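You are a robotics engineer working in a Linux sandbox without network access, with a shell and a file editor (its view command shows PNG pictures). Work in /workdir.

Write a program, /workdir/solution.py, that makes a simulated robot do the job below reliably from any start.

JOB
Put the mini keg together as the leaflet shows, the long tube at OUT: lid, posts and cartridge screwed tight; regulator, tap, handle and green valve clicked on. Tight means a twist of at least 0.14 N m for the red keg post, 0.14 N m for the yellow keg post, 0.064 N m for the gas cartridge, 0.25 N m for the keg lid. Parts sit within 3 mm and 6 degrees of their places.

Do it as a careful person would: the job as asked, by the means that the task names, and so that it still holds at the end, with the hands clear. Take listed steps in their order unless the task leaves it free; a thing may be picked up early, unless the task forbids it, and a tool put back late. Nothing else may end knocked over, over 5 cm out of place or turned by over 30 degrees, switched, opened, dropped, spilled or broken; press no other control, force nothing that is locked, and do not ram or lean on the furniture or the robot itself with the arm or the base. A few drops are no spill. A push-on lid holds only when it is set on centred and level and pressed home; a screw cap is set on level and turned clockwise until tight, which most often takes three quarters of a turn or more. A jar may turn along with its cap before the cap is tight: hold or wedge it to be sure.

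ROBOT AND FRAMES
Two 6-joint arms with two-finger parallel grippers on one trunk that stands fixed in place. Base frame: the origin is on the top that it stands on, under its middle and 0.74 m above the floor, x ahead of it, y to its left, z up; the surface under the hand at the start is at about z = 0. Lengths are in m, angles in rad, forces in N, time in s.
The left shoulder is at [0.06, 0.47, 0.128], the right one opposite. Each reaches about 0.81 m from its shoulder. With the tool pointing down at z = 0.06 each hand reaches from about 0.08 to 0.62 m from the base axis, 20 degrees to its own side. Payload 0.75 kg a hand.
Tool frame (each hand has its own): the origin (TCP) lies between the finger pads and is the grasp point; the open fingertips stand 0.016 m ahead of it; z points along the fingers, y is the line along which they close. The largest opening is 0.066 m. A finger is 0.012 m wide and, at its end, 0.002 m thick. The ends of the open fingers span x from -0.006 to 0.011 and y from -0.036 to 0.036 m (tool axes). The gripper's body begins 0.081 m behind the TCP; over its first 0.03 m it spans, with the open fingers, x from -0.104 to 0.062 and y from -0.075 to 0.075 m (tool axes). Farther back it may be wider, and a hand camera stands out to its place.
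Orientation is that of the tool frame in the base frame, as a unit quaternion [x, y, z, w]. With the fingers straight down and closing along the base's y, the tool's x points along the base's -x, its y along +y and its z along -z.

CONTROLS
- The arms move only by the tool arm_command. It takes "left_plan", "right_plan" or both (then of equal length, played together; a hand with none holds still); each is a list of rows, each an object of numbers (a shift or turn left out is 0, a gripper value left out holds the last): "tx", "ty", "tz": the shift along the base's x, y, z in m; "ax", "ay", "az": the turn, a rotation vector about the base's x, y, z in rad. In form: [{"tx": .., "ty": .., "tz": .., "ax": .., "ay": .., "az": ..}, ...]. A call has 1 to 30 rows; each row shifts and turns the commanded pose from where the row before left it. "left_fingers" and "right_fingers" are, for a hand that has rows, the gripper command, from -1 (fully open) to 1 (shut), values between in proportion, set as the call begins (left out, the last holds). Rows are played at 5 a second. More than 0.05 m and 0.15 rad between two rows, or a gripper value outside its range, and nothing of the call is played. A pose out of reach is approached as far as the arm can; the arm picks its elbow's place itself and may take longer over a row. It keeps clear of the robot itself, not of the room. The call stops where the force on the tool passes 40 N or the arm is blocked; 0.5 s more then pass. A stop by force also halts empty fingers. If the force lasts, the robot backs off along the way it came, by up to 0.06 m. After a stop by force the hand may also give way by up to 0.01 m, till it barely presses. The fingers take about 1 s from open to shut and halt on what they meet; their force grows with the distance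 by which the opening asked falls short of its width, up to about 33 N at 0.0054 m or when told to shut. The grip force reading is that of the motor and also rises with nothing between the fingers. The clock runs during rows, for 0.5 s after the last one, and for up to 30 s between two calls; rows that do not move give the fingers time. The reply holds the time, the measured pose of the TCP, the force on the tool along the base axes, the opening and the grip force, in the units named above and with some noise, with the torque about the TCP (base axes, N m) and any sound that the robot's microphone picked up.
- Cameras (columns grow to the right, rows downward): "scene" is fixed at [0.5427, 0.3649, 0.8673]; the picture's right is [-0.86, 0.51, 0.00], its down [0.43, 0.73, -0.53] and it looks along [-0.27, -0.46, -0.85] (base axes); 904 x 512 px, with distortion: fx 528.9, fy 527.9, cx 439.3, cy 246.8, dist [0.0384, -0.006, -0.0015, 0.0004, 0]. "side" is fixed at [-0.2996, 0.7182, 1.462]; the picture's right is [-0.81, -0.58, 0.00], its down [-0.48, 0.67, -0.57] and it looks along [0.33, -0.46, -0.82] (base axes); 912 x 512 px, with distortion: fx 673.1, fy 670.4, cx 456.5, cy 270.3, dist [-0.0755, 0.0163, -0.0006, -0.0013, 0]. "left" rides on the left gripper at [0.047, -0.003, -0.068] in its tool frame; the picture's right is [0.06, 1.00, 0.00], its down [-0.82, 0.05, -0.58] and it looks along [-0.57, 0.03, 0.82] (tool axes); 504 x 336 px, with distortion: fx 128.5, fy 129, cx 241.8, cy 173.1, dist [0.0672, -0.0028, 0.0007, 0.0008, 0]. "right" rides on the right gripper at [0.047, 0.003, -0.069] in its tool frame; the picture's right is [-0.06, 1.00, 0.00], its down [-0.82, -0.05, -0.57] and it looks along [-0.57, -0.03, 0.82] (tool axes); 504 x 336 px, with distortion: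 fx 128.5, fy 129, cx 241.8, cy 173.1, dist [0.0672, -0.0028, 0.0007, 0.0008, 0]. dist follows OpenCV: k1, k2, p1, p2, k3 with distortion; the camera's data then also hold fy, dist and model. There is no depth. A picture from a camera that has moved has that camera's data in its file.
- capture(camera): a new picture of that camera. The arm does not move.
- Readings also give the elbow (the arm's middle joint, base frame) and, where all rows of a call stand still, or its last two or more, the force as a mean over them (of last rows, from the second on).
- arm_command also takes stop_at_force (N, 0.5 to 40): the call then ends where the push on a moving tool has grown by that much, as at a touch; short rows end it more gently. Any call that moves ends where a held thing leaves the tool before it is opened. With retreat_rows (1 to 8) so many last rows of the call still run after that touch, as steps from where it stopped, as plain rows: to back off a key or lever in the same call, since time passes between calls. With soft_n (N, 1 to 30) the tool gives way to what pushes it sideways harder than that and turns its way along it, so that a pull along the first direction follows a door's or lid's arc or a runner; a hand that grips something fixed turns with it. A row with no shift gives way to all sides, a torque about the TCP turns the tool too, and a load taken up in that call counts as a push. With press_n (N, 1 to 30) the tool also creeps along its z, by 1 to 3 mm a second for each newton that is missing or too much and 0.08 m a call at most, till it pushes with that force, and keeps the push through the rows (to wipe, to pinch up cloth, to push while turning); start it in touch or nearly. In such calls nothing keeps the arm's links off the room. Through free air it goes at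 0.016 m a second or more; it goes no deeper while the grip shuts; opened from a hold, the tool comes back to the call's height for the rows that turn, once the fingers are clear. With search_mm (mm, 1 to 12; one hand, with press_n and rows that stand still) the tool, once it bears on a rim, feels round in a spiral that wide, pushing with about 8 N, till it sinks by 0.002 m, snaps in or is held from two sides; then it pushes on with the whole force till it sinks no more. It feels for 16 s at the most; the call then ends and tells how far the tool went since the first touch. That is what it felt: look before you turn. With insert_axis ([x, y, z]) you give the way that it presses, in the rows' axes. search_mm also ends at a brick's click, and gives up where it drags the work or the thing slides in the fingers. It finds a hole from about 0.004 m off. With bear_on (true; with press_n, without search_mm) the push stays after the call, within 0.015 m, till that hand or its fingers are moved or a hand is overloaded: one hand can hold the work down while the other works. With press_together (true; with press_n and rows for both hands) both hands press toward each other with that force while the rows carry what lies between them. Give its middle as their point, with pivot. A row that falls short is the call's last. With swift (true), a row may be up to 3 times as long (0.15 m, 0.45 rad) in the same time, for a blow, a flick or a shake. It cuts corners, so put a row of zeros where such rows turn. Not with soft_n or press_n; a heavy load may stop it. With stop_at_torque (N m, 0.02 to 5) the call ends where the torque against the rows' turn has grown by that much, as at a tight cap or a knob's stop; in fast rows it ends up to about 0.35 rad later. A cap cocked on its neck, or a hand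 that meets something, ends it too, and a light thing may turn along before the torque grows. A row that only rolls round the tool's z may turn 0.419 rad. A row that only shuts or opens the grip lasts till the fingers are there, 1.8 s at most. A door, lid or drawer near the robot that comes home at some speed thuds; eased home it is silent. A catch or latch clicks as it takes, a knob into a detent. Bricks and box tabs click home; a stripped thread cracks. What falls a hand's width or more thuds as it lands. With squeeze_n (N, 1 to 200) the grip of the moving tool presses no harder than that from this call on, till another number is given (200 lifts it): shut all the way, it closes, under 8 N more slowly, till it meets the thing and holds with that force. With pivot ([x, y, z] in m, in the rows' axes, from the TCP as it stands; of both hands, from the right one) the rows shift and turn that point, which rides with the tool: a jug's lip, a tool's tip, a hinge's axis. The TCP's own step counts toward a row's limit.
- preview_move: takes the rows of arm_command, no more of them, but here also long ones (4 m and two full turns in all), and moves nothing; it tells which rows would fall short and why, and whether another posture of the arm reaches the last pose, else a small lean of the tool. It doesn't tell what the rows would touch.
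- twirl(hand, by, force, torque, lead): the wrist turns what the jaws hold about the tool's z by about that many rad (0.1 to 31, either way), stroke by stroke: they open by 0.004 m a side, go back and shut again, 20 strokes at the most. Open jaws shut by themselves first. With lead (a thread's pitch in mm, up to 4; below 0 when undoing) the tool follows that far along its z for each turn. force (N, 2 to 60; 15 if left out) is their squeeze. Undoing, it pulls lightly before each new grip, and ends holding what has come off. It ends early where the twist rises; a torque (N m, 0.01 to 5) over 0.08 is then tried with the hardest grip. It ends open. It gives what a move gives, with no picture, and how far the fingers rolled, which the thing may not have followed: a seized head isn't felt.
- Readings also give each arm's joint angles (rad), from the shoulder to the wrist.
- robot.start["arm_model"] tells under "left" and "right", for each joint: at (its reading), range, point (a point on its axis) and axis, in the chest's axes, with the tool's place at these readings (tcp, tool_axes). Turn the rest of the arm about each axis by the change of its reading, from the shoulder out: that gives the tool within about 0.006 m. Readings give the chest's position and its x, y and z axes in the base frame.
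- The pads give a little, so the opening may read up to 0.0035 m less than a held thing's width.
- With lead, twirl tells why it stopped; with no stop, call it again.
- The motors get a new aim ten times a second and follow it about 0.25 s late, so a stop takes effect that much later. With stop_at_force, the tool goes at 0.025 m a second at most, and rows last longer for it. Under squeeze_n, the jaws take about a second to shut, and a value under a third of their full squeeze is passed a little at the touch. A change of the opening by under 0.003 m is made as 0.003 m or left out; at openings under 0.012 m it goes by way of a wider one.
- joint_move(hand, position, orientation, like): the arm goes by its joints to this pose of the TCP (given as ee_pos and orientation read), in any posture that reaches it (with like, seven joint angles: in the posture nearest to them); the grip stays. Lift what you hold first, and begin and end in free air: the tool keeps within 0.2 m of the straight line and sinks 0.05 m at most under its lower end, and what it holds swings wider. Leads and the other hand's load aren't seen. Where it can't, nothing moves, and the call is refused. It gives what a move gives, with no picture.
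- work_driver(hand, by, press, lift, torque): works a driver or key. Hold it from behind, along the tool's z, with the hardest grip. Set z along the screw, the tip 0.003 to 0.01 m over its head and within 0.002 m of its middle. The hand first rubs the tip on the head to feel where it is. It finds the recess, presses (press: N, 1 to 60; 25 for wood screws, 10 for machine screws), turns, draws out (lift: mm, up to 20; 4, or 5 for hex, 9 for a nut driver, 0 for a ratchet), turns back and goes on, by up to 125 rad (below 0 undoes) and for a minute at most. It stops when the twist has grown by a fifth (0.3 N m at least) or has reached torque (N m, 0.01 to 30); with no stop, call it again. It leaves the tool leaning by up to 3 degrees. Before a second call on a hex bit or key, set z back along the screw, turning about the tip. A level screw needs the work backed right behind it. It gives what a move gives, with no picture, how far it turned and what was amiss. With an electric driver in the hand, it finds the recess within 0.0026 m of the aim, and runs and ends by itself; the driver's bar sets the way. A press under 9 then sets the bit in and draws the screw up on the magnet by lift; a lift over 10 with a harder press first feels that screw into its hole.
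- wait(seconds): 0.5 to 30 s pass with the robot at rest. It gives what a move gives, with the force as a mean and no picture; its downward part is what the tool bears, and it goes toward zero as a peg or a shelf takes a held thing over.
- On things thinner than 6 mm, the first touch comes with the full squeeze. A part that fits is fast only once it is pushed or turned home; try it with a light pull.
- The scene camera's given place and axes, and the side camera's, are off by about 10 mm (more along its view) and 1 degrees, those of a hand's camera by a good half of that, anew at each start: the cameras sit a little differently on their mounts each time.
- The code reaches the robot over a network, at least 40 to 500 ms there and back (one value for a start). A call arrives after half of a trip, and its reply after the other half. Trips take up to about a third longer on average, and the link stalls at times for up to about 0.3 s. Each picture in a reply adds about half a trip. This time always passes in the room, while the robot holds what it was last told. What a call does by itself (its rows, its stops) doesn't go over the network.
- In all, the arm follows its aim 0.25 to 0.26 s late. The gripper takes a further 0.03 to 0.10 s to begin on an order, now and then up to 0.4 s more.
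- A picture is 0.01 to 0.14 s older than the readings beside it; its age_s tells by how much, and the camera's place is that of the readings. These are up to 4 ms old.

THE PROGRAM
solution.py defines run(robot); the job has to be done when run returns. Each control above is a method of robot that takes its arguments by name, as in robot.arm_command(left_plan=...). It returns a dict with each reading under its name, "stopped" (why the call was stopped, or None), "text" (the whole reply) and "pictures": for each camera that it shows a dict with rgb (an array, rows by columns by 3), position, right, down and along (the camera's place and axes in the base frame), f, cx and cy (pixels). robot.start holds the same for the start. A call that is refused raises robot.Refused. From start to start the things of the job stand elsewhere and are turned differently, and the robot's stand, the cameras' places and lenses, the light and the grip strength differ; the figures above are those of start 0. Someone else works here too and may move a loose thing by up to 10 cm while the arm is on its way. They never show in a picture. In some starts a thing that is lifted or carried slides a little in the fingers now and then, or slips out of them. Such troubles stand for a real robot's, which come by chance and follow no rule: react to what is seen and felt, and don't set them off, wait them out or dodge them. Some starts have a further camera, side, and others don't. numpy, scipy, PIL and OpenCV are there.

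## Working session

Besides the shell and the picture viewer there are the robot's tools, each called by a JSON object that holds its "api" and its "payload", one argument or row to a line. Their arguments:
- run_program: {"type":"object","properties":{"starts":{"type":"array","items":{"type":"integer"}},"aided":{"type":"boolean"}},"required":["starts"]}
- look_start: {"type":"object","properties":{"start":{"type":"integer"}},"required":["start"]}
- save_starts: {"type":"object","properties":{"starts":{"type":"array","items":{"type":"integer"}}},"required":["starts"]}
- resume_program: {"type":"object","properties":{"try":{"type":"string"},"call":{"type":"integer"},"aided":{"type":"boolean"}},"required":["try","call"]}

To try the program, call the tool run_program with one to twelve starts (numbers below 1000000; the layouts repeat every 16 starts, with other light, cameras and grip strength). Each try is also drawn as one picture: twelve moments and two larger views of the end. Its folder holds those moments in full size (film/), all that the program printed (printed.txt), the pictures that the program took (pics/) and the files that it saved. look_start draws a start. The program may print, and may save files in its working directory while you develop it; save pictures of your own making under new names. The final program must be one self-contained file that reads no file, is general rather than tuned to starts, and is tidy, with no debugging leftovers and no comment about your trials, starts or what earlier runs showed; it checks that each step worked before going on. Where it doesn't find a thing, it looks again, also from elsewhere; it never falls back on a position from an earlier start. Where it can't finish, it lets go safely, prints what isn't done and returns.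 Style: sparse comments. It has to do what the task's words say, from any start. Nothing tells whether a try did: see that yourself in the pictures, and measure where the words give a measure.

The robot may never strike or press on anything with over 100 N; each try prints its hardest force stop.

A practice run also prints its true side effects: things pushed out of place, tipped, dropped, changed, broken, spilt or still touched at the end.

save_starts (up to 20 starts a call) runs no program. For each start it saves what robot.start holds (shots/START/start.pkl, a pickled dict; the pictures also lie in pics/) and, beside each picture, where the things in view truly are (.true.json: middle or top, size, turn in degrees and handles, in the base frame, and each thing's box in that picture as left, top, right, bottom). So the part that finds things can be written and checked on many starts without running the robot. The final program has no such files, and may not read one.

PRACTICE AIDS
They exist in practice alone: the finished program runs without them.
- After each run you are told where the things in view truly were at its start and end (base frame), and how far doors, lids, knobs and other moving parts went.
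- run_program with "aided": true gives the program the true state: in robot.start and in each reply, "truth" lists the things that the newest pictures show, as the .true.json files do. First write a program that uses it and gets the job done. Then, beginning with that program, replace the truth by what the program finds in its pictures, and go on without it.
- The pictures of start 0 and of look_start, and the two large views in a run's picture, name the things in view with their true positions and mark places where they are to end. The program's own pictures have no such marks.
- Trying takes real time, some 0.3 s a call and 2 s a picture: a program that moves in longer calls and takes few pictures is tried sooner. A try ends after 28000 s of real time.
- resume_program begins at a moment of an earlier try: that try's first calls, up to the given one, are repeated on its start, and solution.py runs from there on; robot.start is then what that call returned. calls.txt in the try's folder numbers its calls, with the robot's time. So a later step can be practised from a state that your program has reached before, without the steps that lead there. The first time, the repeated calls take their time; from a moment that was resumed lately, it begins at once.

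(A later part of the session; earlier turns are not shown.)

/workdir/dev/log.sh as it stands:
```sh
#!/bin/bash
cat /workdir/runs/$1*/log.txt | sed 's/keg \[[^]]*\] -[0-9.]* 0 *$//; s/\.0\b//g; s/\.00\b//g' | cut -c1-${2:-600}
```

```bash
cd /workdir; dev/log.sh 036 170
```

```text
 960 stroke left 7.52 90 15
 962 fit 0.65 [0.8 -2 -1.4 0.3 0 -0]
 964 fit 0.66 [-0.4 1.1 1.9 0.9 0.1 -0.1]
 966 fit 0.70 [0.1 -0 0.2 1.3 0.5 0.9]
 970 shut 16.60 17.80 18.50
 974 stroke 4/9 2/-0 3/-0 8/0 16.60
 976 turns 0.25 False
 978 fit 0.75 [0.5 0 0.7 0.1 0.2 1]
 980 shut 16.50 17.80 19.60
 984 stroke 0/11 0/2 7/2 4/2 16.50
 986 turns 0.50 False
 988 fit 0.75 [0.1 -0.5 -0 -0.2 0.2 1.4]
 992 shut 16.50 17.80 18.90
 996 stroke 6/10 5/0 6/0 4/8 16.50
 998 turns 0.75 False
1000 fit 0.75 [-0.3 0.5 0 0.4 0.1 -0.3]
1002 shut 16.50 17.80 19.20
1006 stroke 1/12 -2/1 3/1 5/8 16.50
1008 turns 1 False
1010 fit 0.74 [0.6 -0.1 -0.4 0.2 -0 -0.9]
1014 shut 16.50 17.80 19.70
1018 stroke 5/10 4/-1 0/0 0/4 16.40
1020 turns 1.25 False
1022 fit 0.75 [-0.5 0.2 0.5 0.2 0.2 1]
1025 shut 16.40 17.80 19.20
1029 stroke 7/10 1/0 5/-0 6/0 16.40
1031 turns 1.50 False
1033 fit 0.76 [0.6 -0.3 -0.7 0.2 0 -0.4]
1037 shut 16.40 17.80 19.10
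1041 stroke 4/8 1/2 4/1 4/-1 16.40
1043 turns 1.75 False
1045 fit 0.75 [-0.2 0.5 0.3 0.4 0.2 0]
1049 shut 16.40 17.80 19.50
1053 stroke 4/10 1/1 5/0 3/0 16.40
1055 turns 2 False
1057 fit 0.75 [-0 0.1 -0.1 0.6 0.1 -1.8]
1061 shut 16.50 17.80 19.60
1065 stroke 5/8 2/-0 2/-1 4/1 16.40
1067 turns 2.25 False
1069 fit 0.74 [0 0.4 0.3 0.4 -0.1 -2.4]
1073 shut 16.50 17.80 18.90
1077 stroke 0/6 0/0 0/-0 7/1 16.50
1079 turns 2.50 False
1081 fit 0.74 [0.2 3.2 0.1 0.6 0.1 -1.7]
1085 shut 16.50 17.80 19
1089 stroke 2/10 4/0 1/0 4/2 16.50
1091 turns 2.75 False
1093 fit 0.74 [0.9 -0.1 -0.4 0.1 0.1 0.4]
1097 shut 16.40 17.80 19.30
1101 stroke 4/8 0/-0 9/0 11/-0 16.40
1103 turns 3 False
1105 fit 0.72 [-0 2.7 0.1 0.5 -0.1 -3.8]
1108 shut 16.50 17.80 19.20
1113 stroke S15/-5 11/-9 16/-1 16/-2 16.80
1115 turns 3.25 False
1117 fit 0.74 [-0.2 0.1 -0.5 -0.4 -0 1.1]
1119 shut 16.70 17.80 19.40
1121 stroke S23/5 16.50
1123 turns 3.30 True
1125 TRUTH cartridge [-58.3 -0.2 191] yaw -75 tilt 0 
1125 TRUTH regulator [-58.5 -3.3 152] yaw -69 tilt 0 
1125 SAVED 14
1132 look handle [350.4 -295.3 12.9] 0.66 [350.8 -295.1 13] 0.05
1132 ==== handle right cost 1.59 lean 60 depth 8 at [0 0 40] yaw 210
1134 fit 0.70 [0.3 0 -0.3 -9.6 15.6 5.3]
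1136 fit 0.71 [0 -0.2 -0.2 0.2 -0.3 -0.6]
1140 close [1 0.9 1.2 1.5 -0.6 3]
1141 shut 21.80 23.60 33.40
1143 load 0.55 [0.4 -0.1 0.1 -1.8 -0.1 3.1] slid 0.56 [0.4 -0.1 0 -1.4 -2.7 2.2] 21.80
1145 load 0.58 [0.3 -0 -0.1 -2.2 -7.8 3.2] slid 0.61 [0.7 -0 -1 -2.5 -36 1.8] 21.80
1145 keg 0.17 [-0.4 -2.9 0.6 26.5 0.2 -32]
1147 load 0.56 [0.3 -0 0.2 -0.7 -3.4 1.2] slid 0.57 [0.4 -0 -0.1 -0.8 -13.6 0.9] 21.80
1147 keg 0.19 [0.1 0.3 1.1 8.5 -3.8 14.1]
1153 try 0 0 settled [0.6 -0.6 -0.9] at [-0.2 -1.4 -0.9] mouth 9 [-5.4 -2.9 0]
1154 press 10 [-0.2 1.2 13.9]
1155 press 15 [1.7 2.2 15.1]
1156 press 20 [2.6 3.1 21.2]
1157 press 25 [-2.5 3.2 21.9]
1158 press 29 [3 -1.5 2.5]
1159 press 33 [-1 -0.5 0.4]
1162 load 0.17 [-0.6 -0.1 -0.1 1.4 -1.5 -2.3] slid 0.26 [-3.5 -0.2 -4.8 20.9 -100.3 -4] 16.60
1162 keg 0.19 [0.6 0.5 0.8 7.6 -2.8 13.3]
1168 try 1 0 settled [1.1 -0.3 -0.7] at [-0.6 -1.3 -2.7] mouth 9 [-1 -0.4 0.4]
1169 press 10 [1.1 1.6 1.5]
1170 press 15 [1.5 -0.6 2.1]
1171 press 20 [0.5 0 1]
1172 press 25 [0 -2.1 5.5]
1173 press 29 [-0.7 -3.2 3.6]
1174 press 33 [0.8 -0.3 2.2]
1177 load 0.14 [-0.3 -0 -0.1 0.3 -2.7 -0.5] slid 0.24 [-3.3 -0.2 -4.9 17.5 -102 -3.4] 16.60
1177 keg 0.20 [0.9 1.8 0.1 12.4 -21.2 20.9]
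1181 try -1 0 settled [0.2 -0.2 -1.5] at [0 -0.9 -0.6] mouth 9 [1.7 0.7 1.3]
1182 press 10 [1 1.1 1.5]
1183 press 15 [-2.2 -1.3 7.4]
1184 press 20 [0 -1.1 15]
1185 press 25 [-0.8 -0.7 19.6]
1186 press 29 [1.6 -0.8 23.9]
1187 press 33 [2.8 0.1 22.2]
1190 load 0.04 [-0.3 0.1 0.3 -2.9 -6.1 4.5] slid 0.23 [-5.1 -0.1 -5.6 -15.7 407.8 -15.9] 15.90
1190 keg 0.24 [2.2 -0.9 0.6 7.5 -26.2 39.3]
1196 try 0 0 settled [-0 -0.1 1.7] at [-1.2 -0.9 -1.8] mouth 9 [-5.1 -2.4 0.3]
1197 press 10 [0.7 0.1 3.9]
1198 press 15 [0.8 0 9.9]
1199 press 20 [2.9 0.4 16.1]
1200 press 25 [-0.7 0 20.9]
1201 press 29 [1.3 0.4 24.5]
1202 press 33 [0.3 -1.6 29.3]
1205 load 0.26 [-0.1 -0.1 0 0.8 0.2 -6.9] slid 0.34 [-1.9 0.1 1.4 -2.6 64.1 -7.7] 15.90
1205 keg 0.25 [-1.3 1.4 -0.1 2.8 -8.8 42.9]
1211 try 0 0.90 settled [-0.1 -0.7 -2.3] at [-0.4 -1.6 -1.6] mouth 9 [-5.1 -2.7 0.2]
1212 press 10 [3.7 0.5 12.3]
1213 press 15 [2.1 0.5 16.5]
1214 press 20 [0.4 1.2 21.1]
1215 press 25 [2 1.3 26]
1216 press 29 [-1.6 0.7 29.3]
1217 press 33 [-3.5 -2 30.6]
1220 load 0.17 [0 0.1 0.6 -0 -3.8 -0.2] slid 0.43 [-0.5 -0.3 -6.3 -0.2 13.9 -12.7] 16
1220 keg 0.28 [2 -1.2 0.9 0.3 -4.4 26.5]
1226 try 0 -0.90 settled [0.7 -0 0] at [0 -1.2 -1.8] mouth 9 [-5.4 -2.9 -0.6]
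1227 press 10 [4.7 3.3 13.2]
1228 press 15 [3 2.5 18.2]
1229 press 20 [1.4 1.6 19.9]
1230 press 25 [3.7 2.7 26.9]
1231 press 29 [-3.6 0.5 29.3]
1232 press 33 [-2.5 1.2 33.1]
1235 load 0.42 [-0.3 0 0 0.3 -3.9 -3.4] slid 0.43 [-0.8 0.2 4.6 0.7 -2.9 -6.2] 16
1235 keg 0.32 [2.3 0.4 1.1 -0.2 6.4 25.1]
1241 try 2 0 settled [-0.5 0.4 -1.5] at [-0.5 -1 -0.2] mouth 9 [-5 -3.4 0]
1242 press 10 [-4.4 -1.8 9.6]
1243 press 15 [-0.9 -0.7 13.9]
1244 press 20 [-2.6 -1.9 19.9]
1245 press 25 [-6.2 -2.7 24.8]
1246 press 29 [-2.8 -1 29.3]
1247 press 33 [-2.4 -1.3 34.1]
1250 load 0.45 [-0.3 0 -0.1 1 -3.8 -8.7] slid 0.27 [-1.3 0.2 6.2 1.3 -38 -5.6] 15.90
1250 keg 0.35 [3.2 0.6 1.6 -0.3 6.3 15.5]
1256 try -2 0 settled [0.2 -0.5 -0.7] at [-0.2 -1 -1.5] mouth 9 [-5.9 -3.6 1]
1257 press 10 [-2.9 -1.5 9.5]
1258 press 15 [-1.7 -0.5 16.1]
1259 press 20 [-5.4 -1.4 21.9]
1260 press 25 [-0.9 -0.1 26.7]
1261 press 29 [1 1.4 30.9]
1262 press 33 [-1.4 0.4 35]
1265 load 0.40 [-0.2 -0.1 -0.6 -0.3 -1.7 -10.9] slid 0.40 [-0.1 -0 -1.6 0.9 -3.8 -7.7] 15.90
1265 keg 0.38 [0.7 0.8 1.4 2 1.4 -3.5]
1271 try 3 0 settled [-0.3 0.4 -0.4] at [-1.4 -0.4 0.7] mouth 9 [-0.5 -0.7 3.3]
1272 press 10 [3.3 1.1 14.2]
1273 press 15 [4.5 3.2 19.4]
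1274 press 20 [3.4 2.2 25.2]
1275 press 25 [2.5 1.4 30.3]
1276 press 29 [4.3 3.4 34]
1277 press 33 [2.7 2.1 38.4]
1280 load 0.42 [-0.3 0.1 0.6 0.4 -2.1 -9.9] slid 0.44 [-1 0.2 6.9 1.5 -2.6 -12.3] 15.90
1280 keg 0.38 [0.6 -0.8 1.8 0.1 2.1 1.9]
1286 try -3 0 settled [0.1 -0.8 -1.1] at [0.1 -1.2 -1.6] mouth 9 [-0.5 0.3 1.7]
1287 press 10 [-2.1 -1 8.8]
1288 press 15 [-7.5 -1.9 16.4]
1289 press 20 [-3.9 -0.8 20.9]
1290 press 25 [-3.2 -0.5 27.2]
1291 press 29 [-3 -1.1 30]
1292 press 33 [0 0.6 33.6]
1294 Traceback (most recent call last):
  File "/workdir/dev/lib.py", line 121, in run
    try: f(robot)
         ~^^^^^^^
  File "solution.py", line 12, in run
    B.pick(p,plan); B.hover(arm,step,seat); B.insert(arm,step,seat); B.let_go(arm); p.seat=seat; p.pose=keg.pose@seat; B.seated.append(p)
                                            ~~~~~~~~^^^^^^^^^^^^^^^
  File "/workdir/src/85_steps.py", line 83, in insert
    raise Trouble(f'the {step.kind.name} does not go in')
lib.Trouble: the handle does not go in
```

```bash
cd /workdir; ls; wc -l src/*.py dev/*; cat solution.py
```

```text
dev
pics
runs
shots
solution.py
src
start0
tmp
    116 src/00_geometry.py
    291 src/10_vision.py
    117 src/20_hand.py
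    158 src/30_kinds.py
    324 src/40_arm.py
    105 src/50_find.py
    220 src/55_parts.py
    129 src/60_survey.py
     79 src/65_scene.py
    175 src/70_plan.py
    136 src/80_handle.py
    149 src/85_steps.py
      0 dev/__pycache__
     61 dev/base.py
     12 dev/calls.py
     23 dev/exp1.py
     34 dev/kin.py
    138 dev/lathe.py
    166 dev/lib.py
      2 dev/log.sh
     71 dev/shape.py
      6 dev/sheet.py
     41 dev/vis.py
   2553 total
import sys; sys.path.insert(0,'/workdir/dev')
from lib import *
@guarded
def run(robot):
    S=resumed(robot,glob.glob('/workdir/runs/034*/state13.pkl')[0]); w=S['w']; keg=S['keg']; B=upgrade(S['B']); w.snaps=0
    def save(n,**k): dump(dict(w=w,keg=keg,B=B,n=robot.n,**k),f'state{n}.pkl'); note('SAVED',n)
    p=B.seated[-1]; p.turns=0; p.seat=STEPS[11].seat@shift(z=.003); p.pose=keg.pose@p.seat
    B.screw(p,STEPS[11]); w.arms[0].look(); say_truth(CARTRIDGE); say_truth(REGULATOR); save(14); c=p
    step=STEPS[12]; kind=step.kind; p=B.loose(kind)[0]; p=B.look_near(kind,p.middle,p); seat=step.seat
    places={a:place_costs(a,kind,keg.pose@seat@shift(z=step.lift),step.clear-step.lift+.016,[p]) for a in w.arms}
    plan=B.choose(p,places,np.where(HEADINGS==0,0,0 if kind.round else 6.)); arm=plan.arm; seat=seat@spin(plan.yaw)
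    B.pick(p,plan); B.hover(arm,step,seat); B.insert(arm,step,seat); B.let_go(arm); p.seat=seat; p.pose=keg.pose@seat; B.seated.append(p)
    arm.look(); say_truth(HANDLE); save(15)
    STEPS[11].thread.squeeze=200; STEPS[11].thread.tight=.34; c.turns=3.9
    try: B.screw(c,STEPS[11])
    except Trouble as e: note(e)
    w.arms[0].look(); say_truth(CARTRIDGE); say_truth(REGULATOR)
    for a in w.arms: park(a)wc: dev/__pycache__: Is a directory
```

```bash
cd /workdir; cat src/00_geometry.py src/10_vision.py
```

```text
"""Puts the mini keg together with two arms, guided by their hand cameras."""
import functools
import itertools

import cv2
import numpy as np

MM = 1e-3
DEG = np.pi / 180
UP = np.array([0., 0., 1.])
X, Y, Z = range(3)


class Trouble(Exception):
    """A step didn't work out."""


# ---------------------------------------------------------------- geometry

def norm(v):
    return np.linalg.norm(v, axis=-1)


def unit(v):
    return np.asarray(v, float) / (norm(v)[..., None] + 1e-12)


def wrap(angle):
    return (angle + np.pi) % (2 * np.pi) - np.pi


def turn(axis, angle):
    R = np.zeros(np.shape(angle) + (3, 3))
    i, j = (axis + 1) % 3, (axis + 2) % 3
    R[..., axis, axis] = 1
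    R[..., i, i] = R[..., j, j] = np.cos(angle)
    R[..., j, i] = np.sin(angle)
    R[..., i, j] = -np.sin(angle)
    return R


def rotation(vector):
    return cv2.Rodrigues(np.array(vector, float))[0]


def rotvec(R):
    sine = np.array([R[2, 1] - R[1, 2], R[0, 2] - R[2, 0], R[1, 0] - R[0, 1]]) / 2
    cosine = (np.trace(R) - 1) / 2
    if cosine < -0.9:
        return cv2.Rodrigues(np.array(R))[0].ravel()
    return unit(sine) * np.arctan2(norm(sine), cosine)


def angle_between(a, b):
    return np.arctan2(norm(np.cross(a, b)), np.sum(np.multiply(a, b), -1))


def frame(R=np.eye(3), p=(0., 0., 0.)):
    T = np.zeros(np.broadcast_shapes(np.shape(R)[:-2], np.shape(p)[:-1]) + (4, 4))
    T[..., :3, :3], T[..., :3, 3], T[..., 3, 3] = R, p, 1
    return T


def shift(x=0., y=0., z=0.):
    return frame(p=np.stack(np.broadcast_arrays(x, y, z), -1))


def spin(angle):
    return frame(turn(Z, angle))


def inverse(T):
    R = np.swapaxes(T[..., :3, :3], -1, -2)
    return frame(R, -(R @ T[..., :3, 3:])[..., 0])


def carry(T, points):
    """Points (n x 3, or a single one) taken through one frame or a stack of frames."""
    if np.ndim(points) == 1:
        return T[..., :3, :3] @ np.asarray(points, float) + T[..., :3, 3]
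    offset = T[:3, 3] if T.ndim == 2 else T[..., None, :3, 3]
    return points @ np.swapaxes(T[..., :3, :3], -1, -2) + offset


def nudged(T, step, about):
    """T shifted by step[:3] and turned by step[3:] about a point, all in the outer axes."""
    R = rotation(step[3:])
    return frame(R, about + step[:3] - R @ about) @ T


def difference(A, B, about):
    """The step for which nudged(A, step, about) is B."""
    D = B @ inverse(A)
    return np.r_[carry(D, about) - about, rotvec(D[:3, :3])]


def ring(radius, count, z=0.):
    a = np.arange(count) * 2 * np.pi / count
    return np.stack([radius * np.cos(a), radius * np.sin(a), np.full(count, z)], 1)


def grid(*axes):
    return np.stack(np.meshgrid(*axes, indexing='ij'), -1).reshape(-1, len(axes))


def span(reach, step):
    return np.arange(-round(reach / step), round(reach / step) + 1) * step


def ramp(value, zero, one):
    return np.clip((value - zero) / (one - zero), 0, 1)


def bend(a, b):
    """The least rotation that takes direction a to direction b."""
    return rotation(unit(np.cross(a, b)) * angle_between(a, b))
# ---------------------------------------------------------------- pictures and edge models

class Picture:
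    def __init__(self, data):
        self.rgb = data['rgb']
        self.size = np.array(self.rgb.shape[1::-1])
        self.focal = np.array([data['f'], data.get('fy', data['f'])])
        self.centre = np.array([data['cx'], data['cy']])
        self.dist = data.get('dist', np.zeros(5))
        u, _, v = np.linalg.svd(np.array([data['right'], data['down'], data['along']]).T)
        self.pose = frame(u @ v, data['position'])
        self.free = np.ones(self.rgb.shape[:2], np.uint8)

    @property
    def eye(self):
        return self.pose[:3, 3]

    def pixels(self, Q):
        z = np.maximum(Q[..., 2], 1e-4)
        x, y = np.clip(Q[..., 0] / z, -2.6, 2.6), np.clip(Q[..., 1] / z, -2.6, 2.6)
        k1, k2, p1, p2, k3 = self.dist
        r = x * x + y * y
        u = x * k + 2 * p1 * x * y + p2 * (r + 2 * x * x)
        v = y * k + 2 * p2 * x * y + p1 * (r + 2 * y * y)
        return np.stack([u, v], -1) * self.focal + self.centre

    def project(self, P):
        return self.pixels((P - self.eye) @ self.pose[:3, :3])

    def rays(self, uv):
        Q = np.ones(np.shape(uv)[:-1] + (3,))
        Q[..., :2] = (uv - self.centre) / self.focal
        for _ in range(20):
            Q[..., :2] += 0.7 * (uv - self.pixels(Q)) / self.focal
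        return unit(Q @ self.pose[:3, :3].T)

    def on_level(self, uv, z):
        d = self.rays(uv)
        return self.eye + d * ((z - self.eye[2]) / np.minimum(d[..., 2], -1e-3))[..., None]

    def shows(self, uv):
        inside = ((uv > 3) & (uv < self.size - 4)).all(-1)
        return inside & (sample(self.free, uv, cv2.INTER_NEAREST) > 0)

    @functools.lru_cache(8)
    def gradient(self):
        """Slopes of brightness and colour, along u and along v."""
        r, g, b = cv2.split(cv2.GaussianBlur(self.rgb.astype(np.float32), (0, 0), 0.6))
        F = cv2.merge([(r + g + b) / 120, (r - b) / 40, (2 * g - r - b) / 60])
        return cv2.Scharr(F, -1, 1, 0) / 32, cv2.Scharr(F, -1, 0, 1) / 32

    @functools.lru_cache(24)
    def tint(self):
        """Per pixel: log brightness, redness and yellowness, each against the table's wood."""
        r, g, b = cv2.split(np.log(cv2.GaussianBlur(self.rgb.astype(np.float32), (0, 0), 0.5) + 12))
        image = cv2.merge([(r + g + b) / 3, r - g, g - b])
        uv = self.project(grid(np.arange(0.05, 0.6, 0.01), np.arange(-0.6, 0.33, 0.01), [0]))
        wood = sample(image, uv[self.shows(uv)])
        wood = wood[wood[:, 1] + wood[:, 2] > 0.3]
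        return image - np.float32(np.median(wood, 0) if len(wood) > 50 else [4.9, 0.28, 0.4])

    def slope(self, uv, normal, sign=0):
        """Strength of an edge across normal; with sign, only of one that brightens that way."""
        du, dv = (sample(g, uv) for g in self.gradient())
        across = du * normal[..., :1] + dv * normal[..., 1:]
        along = du * normal[..., 1:] - dv * normal[..., :1]
        strength = np.maximum(norm(across) - 0.7 * norm(along), 0)
        return strength * (sign * across[..., 0] >= 0)


def sample(image, uv, mode=cv2.INTER_LINEAR):
    flat = np.asarray(uv, np.float32).reshape(-1, 2)
    count = len(flat)
    flat = np.resize(flat, (count // 512 + 1, 512, 2))
    out = cv2.remap(image, flat, None, mode, borderMode=cv2.BORDER_REPLICATE)
    return out.reshape((-1,) + image.shape[2:])[:count].reshape(np.shape(uv)[:-1] + image.shape[2:])


class Lathe:
    """A body of revolution. Its profile (r, z in mm) runs up the outside and down any bore.

    The rims listed in soft only show against the background."""

    def __init__(self, profile, colour=None, place=np.eye(4), soft=()):
        self.v = np.array(profile, float) * MM
        self.place, self.colour, self.soft = place, colour, soft
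        self.d = np.diff(self.v, axis=0)
        self.n = unit(self.d[:, ::-1] * [1, -1])
        self.middle = carry(place, [0, 0, self.v[:, 1].mean()])

    def outline(self, eye, step):
        """Points, with their tangents, on the rims and contours that face the eye."""
        c = carry(inverse(self.place), eye)
        rho, phi = np.hypot(c[0], c[1]), np.arctan2(c[1], c[0])
        limit = (self.n * self.v[:-1]).sum(1) - self.n[:, 1] * c[2]
        points, tangents = [np.zeros((0, 3))], [np.zeros((0, 3))]
        for i in np.flatnonzero(self.v[:, 0]):
            way = ring(1, int(np.clip(2 * np.pi * self.v[i, 0] / step, 8, 120)))
            a, b = max(i - 1, 0), min(i, len(self.n) - 1)
            fa, fb = (self.n[k, 0] * (way @ c) > limit[k] for k in (a, b))
            convex = self.n[a, 0] * self.n[b, 1] >= self.n[a, 1] * self.n[b, 0]
            way = way[(fa ^ fb) & convex if i in self.soft else fa | fb if convex else fa & fb]
            points.append(way * self.v[i, 0] + UP * self.v[i, 1])
            tangents.append(way[:, [1, 0, 2]] * [-1, 1, 0])
        for i in range(len(self.n)):
            count = int(norm(self.d[i]) / step + 0.3)
            if not count or abs(limit[i]) >= self.n[i, 0] * rho:
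                continue
            rz = self.v[i] + self.d[i] * (np.arange(count)[:, None] + 0.5) / count
            for a in phi + np.array([1, -1]) * np.arccos(limit[i] / (self.n[i, 0] * rho)):
                plane = np.array([[np.cos(a), np.sin(a), 0], UP])
                points.append(rz @ plane)
                tangents.append(np.tile(unit(self.d[i]) @ plane, (count, 1)))
        return carry(self.place, np.vstack(points)), np.vstack(tangents) @ self.place[:3, :3].T

    def surface(self, step):
        """Evenly spread points of the outer faces, with their normals."""
        points, normals = [], []
        for v, d, n in zip(self.v, self.d, self.n):
            count = int(norm(d) / step) + 1 if n[0] > -0.1 else 0
            for r, z in v + d * (np.arange(count)[:, None] + 0.5) / max(count, 1):
                way = ring(1, int(2 * np.pi * r * norm(d) / count / step ** 2) + 2)
                points.append(way * r + UP * z)
                normals.append(way * n[0] + UP * n[1])
        return carry(self.place, np.vstack(points)), np.vstack(normals) @ self.place[:3, :3].T

    def corners(self, count=12):
        return carry(self.place, np.vstack([ring(r, count, z) for r, z in self.v if r > 0]))

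    def hit(self, eye, rays):
        """How far each ray gets before it meets the body."""
        c, d = carry(inverse(self.place), eye), rays @ self.place[:3, :3]
        (r0, z0), (dr, dz) = self.v[:-1].T, self.d.T
        flat = np.abs(dz) < 1e-7
        k = np.where(flat, 0, dr / np.where(flat, 1, dz))
        dd, cd, cc = (d[:, :2] ** 2).sum(1)[:, None], (d[:, :2] @ c[:2])[:, None], c[:2] @ c[:2]
        e, g = r0 + k * (c[2] - z0), k * d[:, 2:]
        with np.errstate(all='ignore'):
            t = (z0 - c[2]) / d[:, 2:]
            u = (np.sqrt(cc + 2 * t * cd + t * t * dd) - r0) / dr
            best = np.where(flat & (t > 0) & (u >= 0) & (u <= 1), t, np.inf)
            A, B = dd - g * g, cd - e * g
            root = np.sqrt(B * B - A * (cc - e * e))
            for t in ((-B - root) / A, (-B + root) / A):
                u = (c[2] + t * d[:, 2:] - z0) / dz
                best = np.where(~flat & (t > 0) & (u >= 0) & (u <= 1) & (t < best), t, best)
        return best.min(1)


class Lines:
    """Straight edges between corners (mm); they hide nothing."""

    def __init__(self, corners, closed=True):
        self.v = np.array(list(corners) + list(corners[:1] if closed else []), float) * MM
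        self.middle = self.v.mean(0)

    def outline(self, eye, step):
        points, tangents = [], []
        for a, b in zip(self.v, self.v[1:]):
            count = int(np.clip(norm(b - a) / step, 2, 40))
            points.append(a + (b - a) * np.arange(1, count + 1)[:, None] / (count + 1))
            tangents.append(np.tile(unit(b - a), (count, 1)))
        return np.vstack(points), np.vstack(tangents)

    def hit(self, eye, rays):
        return np.full(len(rays), np.inf)


class Block:
    """A box that stands on z = 0 (sizes in mm); the edges of its top are what shows."""

    def __init__(self, x, y, z):
        self.low, self.high = np.array([-x / 2, -y / 2, 0]) * MM, np.array([x / 2, y / 2, z]) * MM
        top = rectangle(0, 0, z, x / 2, y / 2)
        self.middle, self.outline = top.middle, top.outline

    def hit(self, eye, rays):
        with np.errstate(all='ignore'):
            a, b = (self.low - eye) / rays, (self.high - eye) / rays
        near, far = np.minimum(a, b).max(1), np.maximum(a, b).min(1)
        return np.where((near < far) & (near > 0), near, np.inf)


def rectangle(x, y, z, half_x, half_y):
    return Lines([(x + a * half_x, y + b * half_y, z) for a, b in ((-1, -1), (1, -1), (1, 1), (-1, 1))])


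def hidden(eye, points, blockers):
    """Which points lie behind one of the (bodies, pose) pairs."""
    out = np.zeros(len(points), bool)
    for bodies, T in blockers:
        back = inverse(T)
        origin = carry(back, eye)
        way = carry(back, points) - origin
        for body in bodies:
            out |= body.hit(origin, unit(way)) < norm(way) - 0.6 * MM
    return out


def edge_points(picture, bodies, T, blockers=(), spacing=2.5):
    """The edges of bodies at pose T that the picture can show: points and tangents."""
    eye = carry(inverse(T), picture.eye)
    found = [b.outline(eye, spacing * max(norm(eye - b.middle), 0.03) / picture.focal[0])
             for b in bodies]
    P = carry(T, np.vstack([p for p, _ in found]))
    t = np.vstack([t for _, t in found]) @ T[:3, :3].T
    keep = picture.shows(picture.project(P))
    P, t = P[keep], t[keep]
    keep = ~hidden(picture.eye, P, [(bodies, T), *blockers])
    return P[keep], t[keep]


def edge_normals(picture, P, t):
    uv = picture.project(P)
    way = unit(picture.project(P + 1e-4 * t) - uv)
    return uv, way[..., ::-1] * [-1, 1]


def nearest_edges(picture, uv, normal, reach, sign=0):
    """For each point, the offset in pixels to the likeliest edge along its normal, and its strength."""
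    s = span(reach + 0.5, 0.5)
    g = picture.slope(uv[:, None] + s[:, None] * normal[:, None], normal[:, None], sign)
    left, mid, right = g[:, :-2], g[:, 1:-1], g[:, 2:]
    peaks = np.where((mid >= left) & (mid > right), mid, 0)
    k = (np.sqrt(peaks) * np.exp(-(s[1:-1] / reach) ** 2)).argmax(1)
    at = np.arange(len(k)), k
    bend = np.minimum(left[at] - 2 * mid[at] + right[at], -1e-9)
    return s[k + 1] + 0.5 * np.clip(0.5 * (left[at] - right[at]) / bend, -0.5, 0.5), peaks[at]


class Match:
    """Model edges set against those of one picture, as a linear problem in the model's pose."""

    def __init__(self, picture, P, t, about, reach, sign=0):
        self.uv, normal = edge_normals(picture, P, t)
        self.offset, strength = nearest_edges(picture, self.uv, normal, reach, sign)
        self.trust = np.clip(strength / 0.2, 0, 1) ** 2
        self.reach = reach
        pull = np.stack([((picture.project(P + 1e-5 * e) - self.uv) * normal).sum(1) / 1e-5
                         for e in np.eye(3)], 1)
        self.J = np.hstack([pull, np.cross(P - about, pull)])

    def equations(self, step, slack):
        """Normal equations; slack is how far the camera may be off its place (m, rad)."""
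        miss = self.offset - self.J @ step
        weight = self.trust / (1 + (miss / (0.3 * self.reach)) ** 2)
        H, b = self.J.T @ (self.J * weight[:, None]), self.J.T @ (weight * self.offset)
        ease = np.linalg.inv(np.eye(6) + H * np.repeat(slack, 3) ** 2)
        return ease @ H, ease @ b

    def support(self, step):
        return self.trust * np.exp(-((self.offset - self.J @ step) / 0.8) ** 2)


class Fit:
    """A pose fitted to edges in one or more pictures.

    edges(picture, T) gives the model's edge points; doubt (6 deviations along axes) is how far
    the pose may stray from T while it turns about the model's point pivot."""

    def __init__(self, pictures, edges, T, pivot, doubt, reaches=(4, 3, 2, 1.5), axes=np.eye(3),
                 slack=(0, 0), sign=0, start=None):
        basis = np.kron(np.eye(2), axes)
        prior = basis @ np.diag(1 / np.square(doubt)) @ basis.T
        self.pose = T if start is None else start
        for reach in reaches:
            about = carry(self.pose, pivot)
            matches = [Match(p, *edges(p, self.pose), about, reach, sign) for p in pictures]
            home, step = difference(self.pose, T, about), np.zeros(6)
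            for _ in range(5):
                self.H, b = (sum(e) for e in zip(*(m.equations(step, slack) for m in matches)))
                step = np.linalg.solve(self.H + prior, b + prior @ home)
            self.pose = nudged(self.pose, step, about)
        self.about = carry(self.pose, pivot)
        self.alone = nudged(self.pose, np.linalg.solve(self.H + prior / 100, b - self.H @ step),
                            self.about)
        self.spread = np.sqrt(np.diag(np.linalg.inv(self.H + prior)))
        support = np.concatenate([m.support(step) for m in matches])
        self.count = len(support)
        self.score = support.sum() / (self.count + 5)


def likeliest(pictures, edges, T, moves, count=3, sign=0):
    """Of the poses moves @ T, those that bring the most edges onto edges in the pictures."""
    score = np.zeros(len(moves))
    for picture in pictures:
        P, t = edges(picture, T)
        uv, normal = edge_normals(picture, carry(moves, P), t @ np.swapaxes(moves[:, :3, :3], 1, 2))
        score += (np.minimum(picture.slope(uv, normal, sign), 0.3) * picture.shows(uv)).sum(1)
    return moves[np.argsort(-score)[:count]] @ T
```

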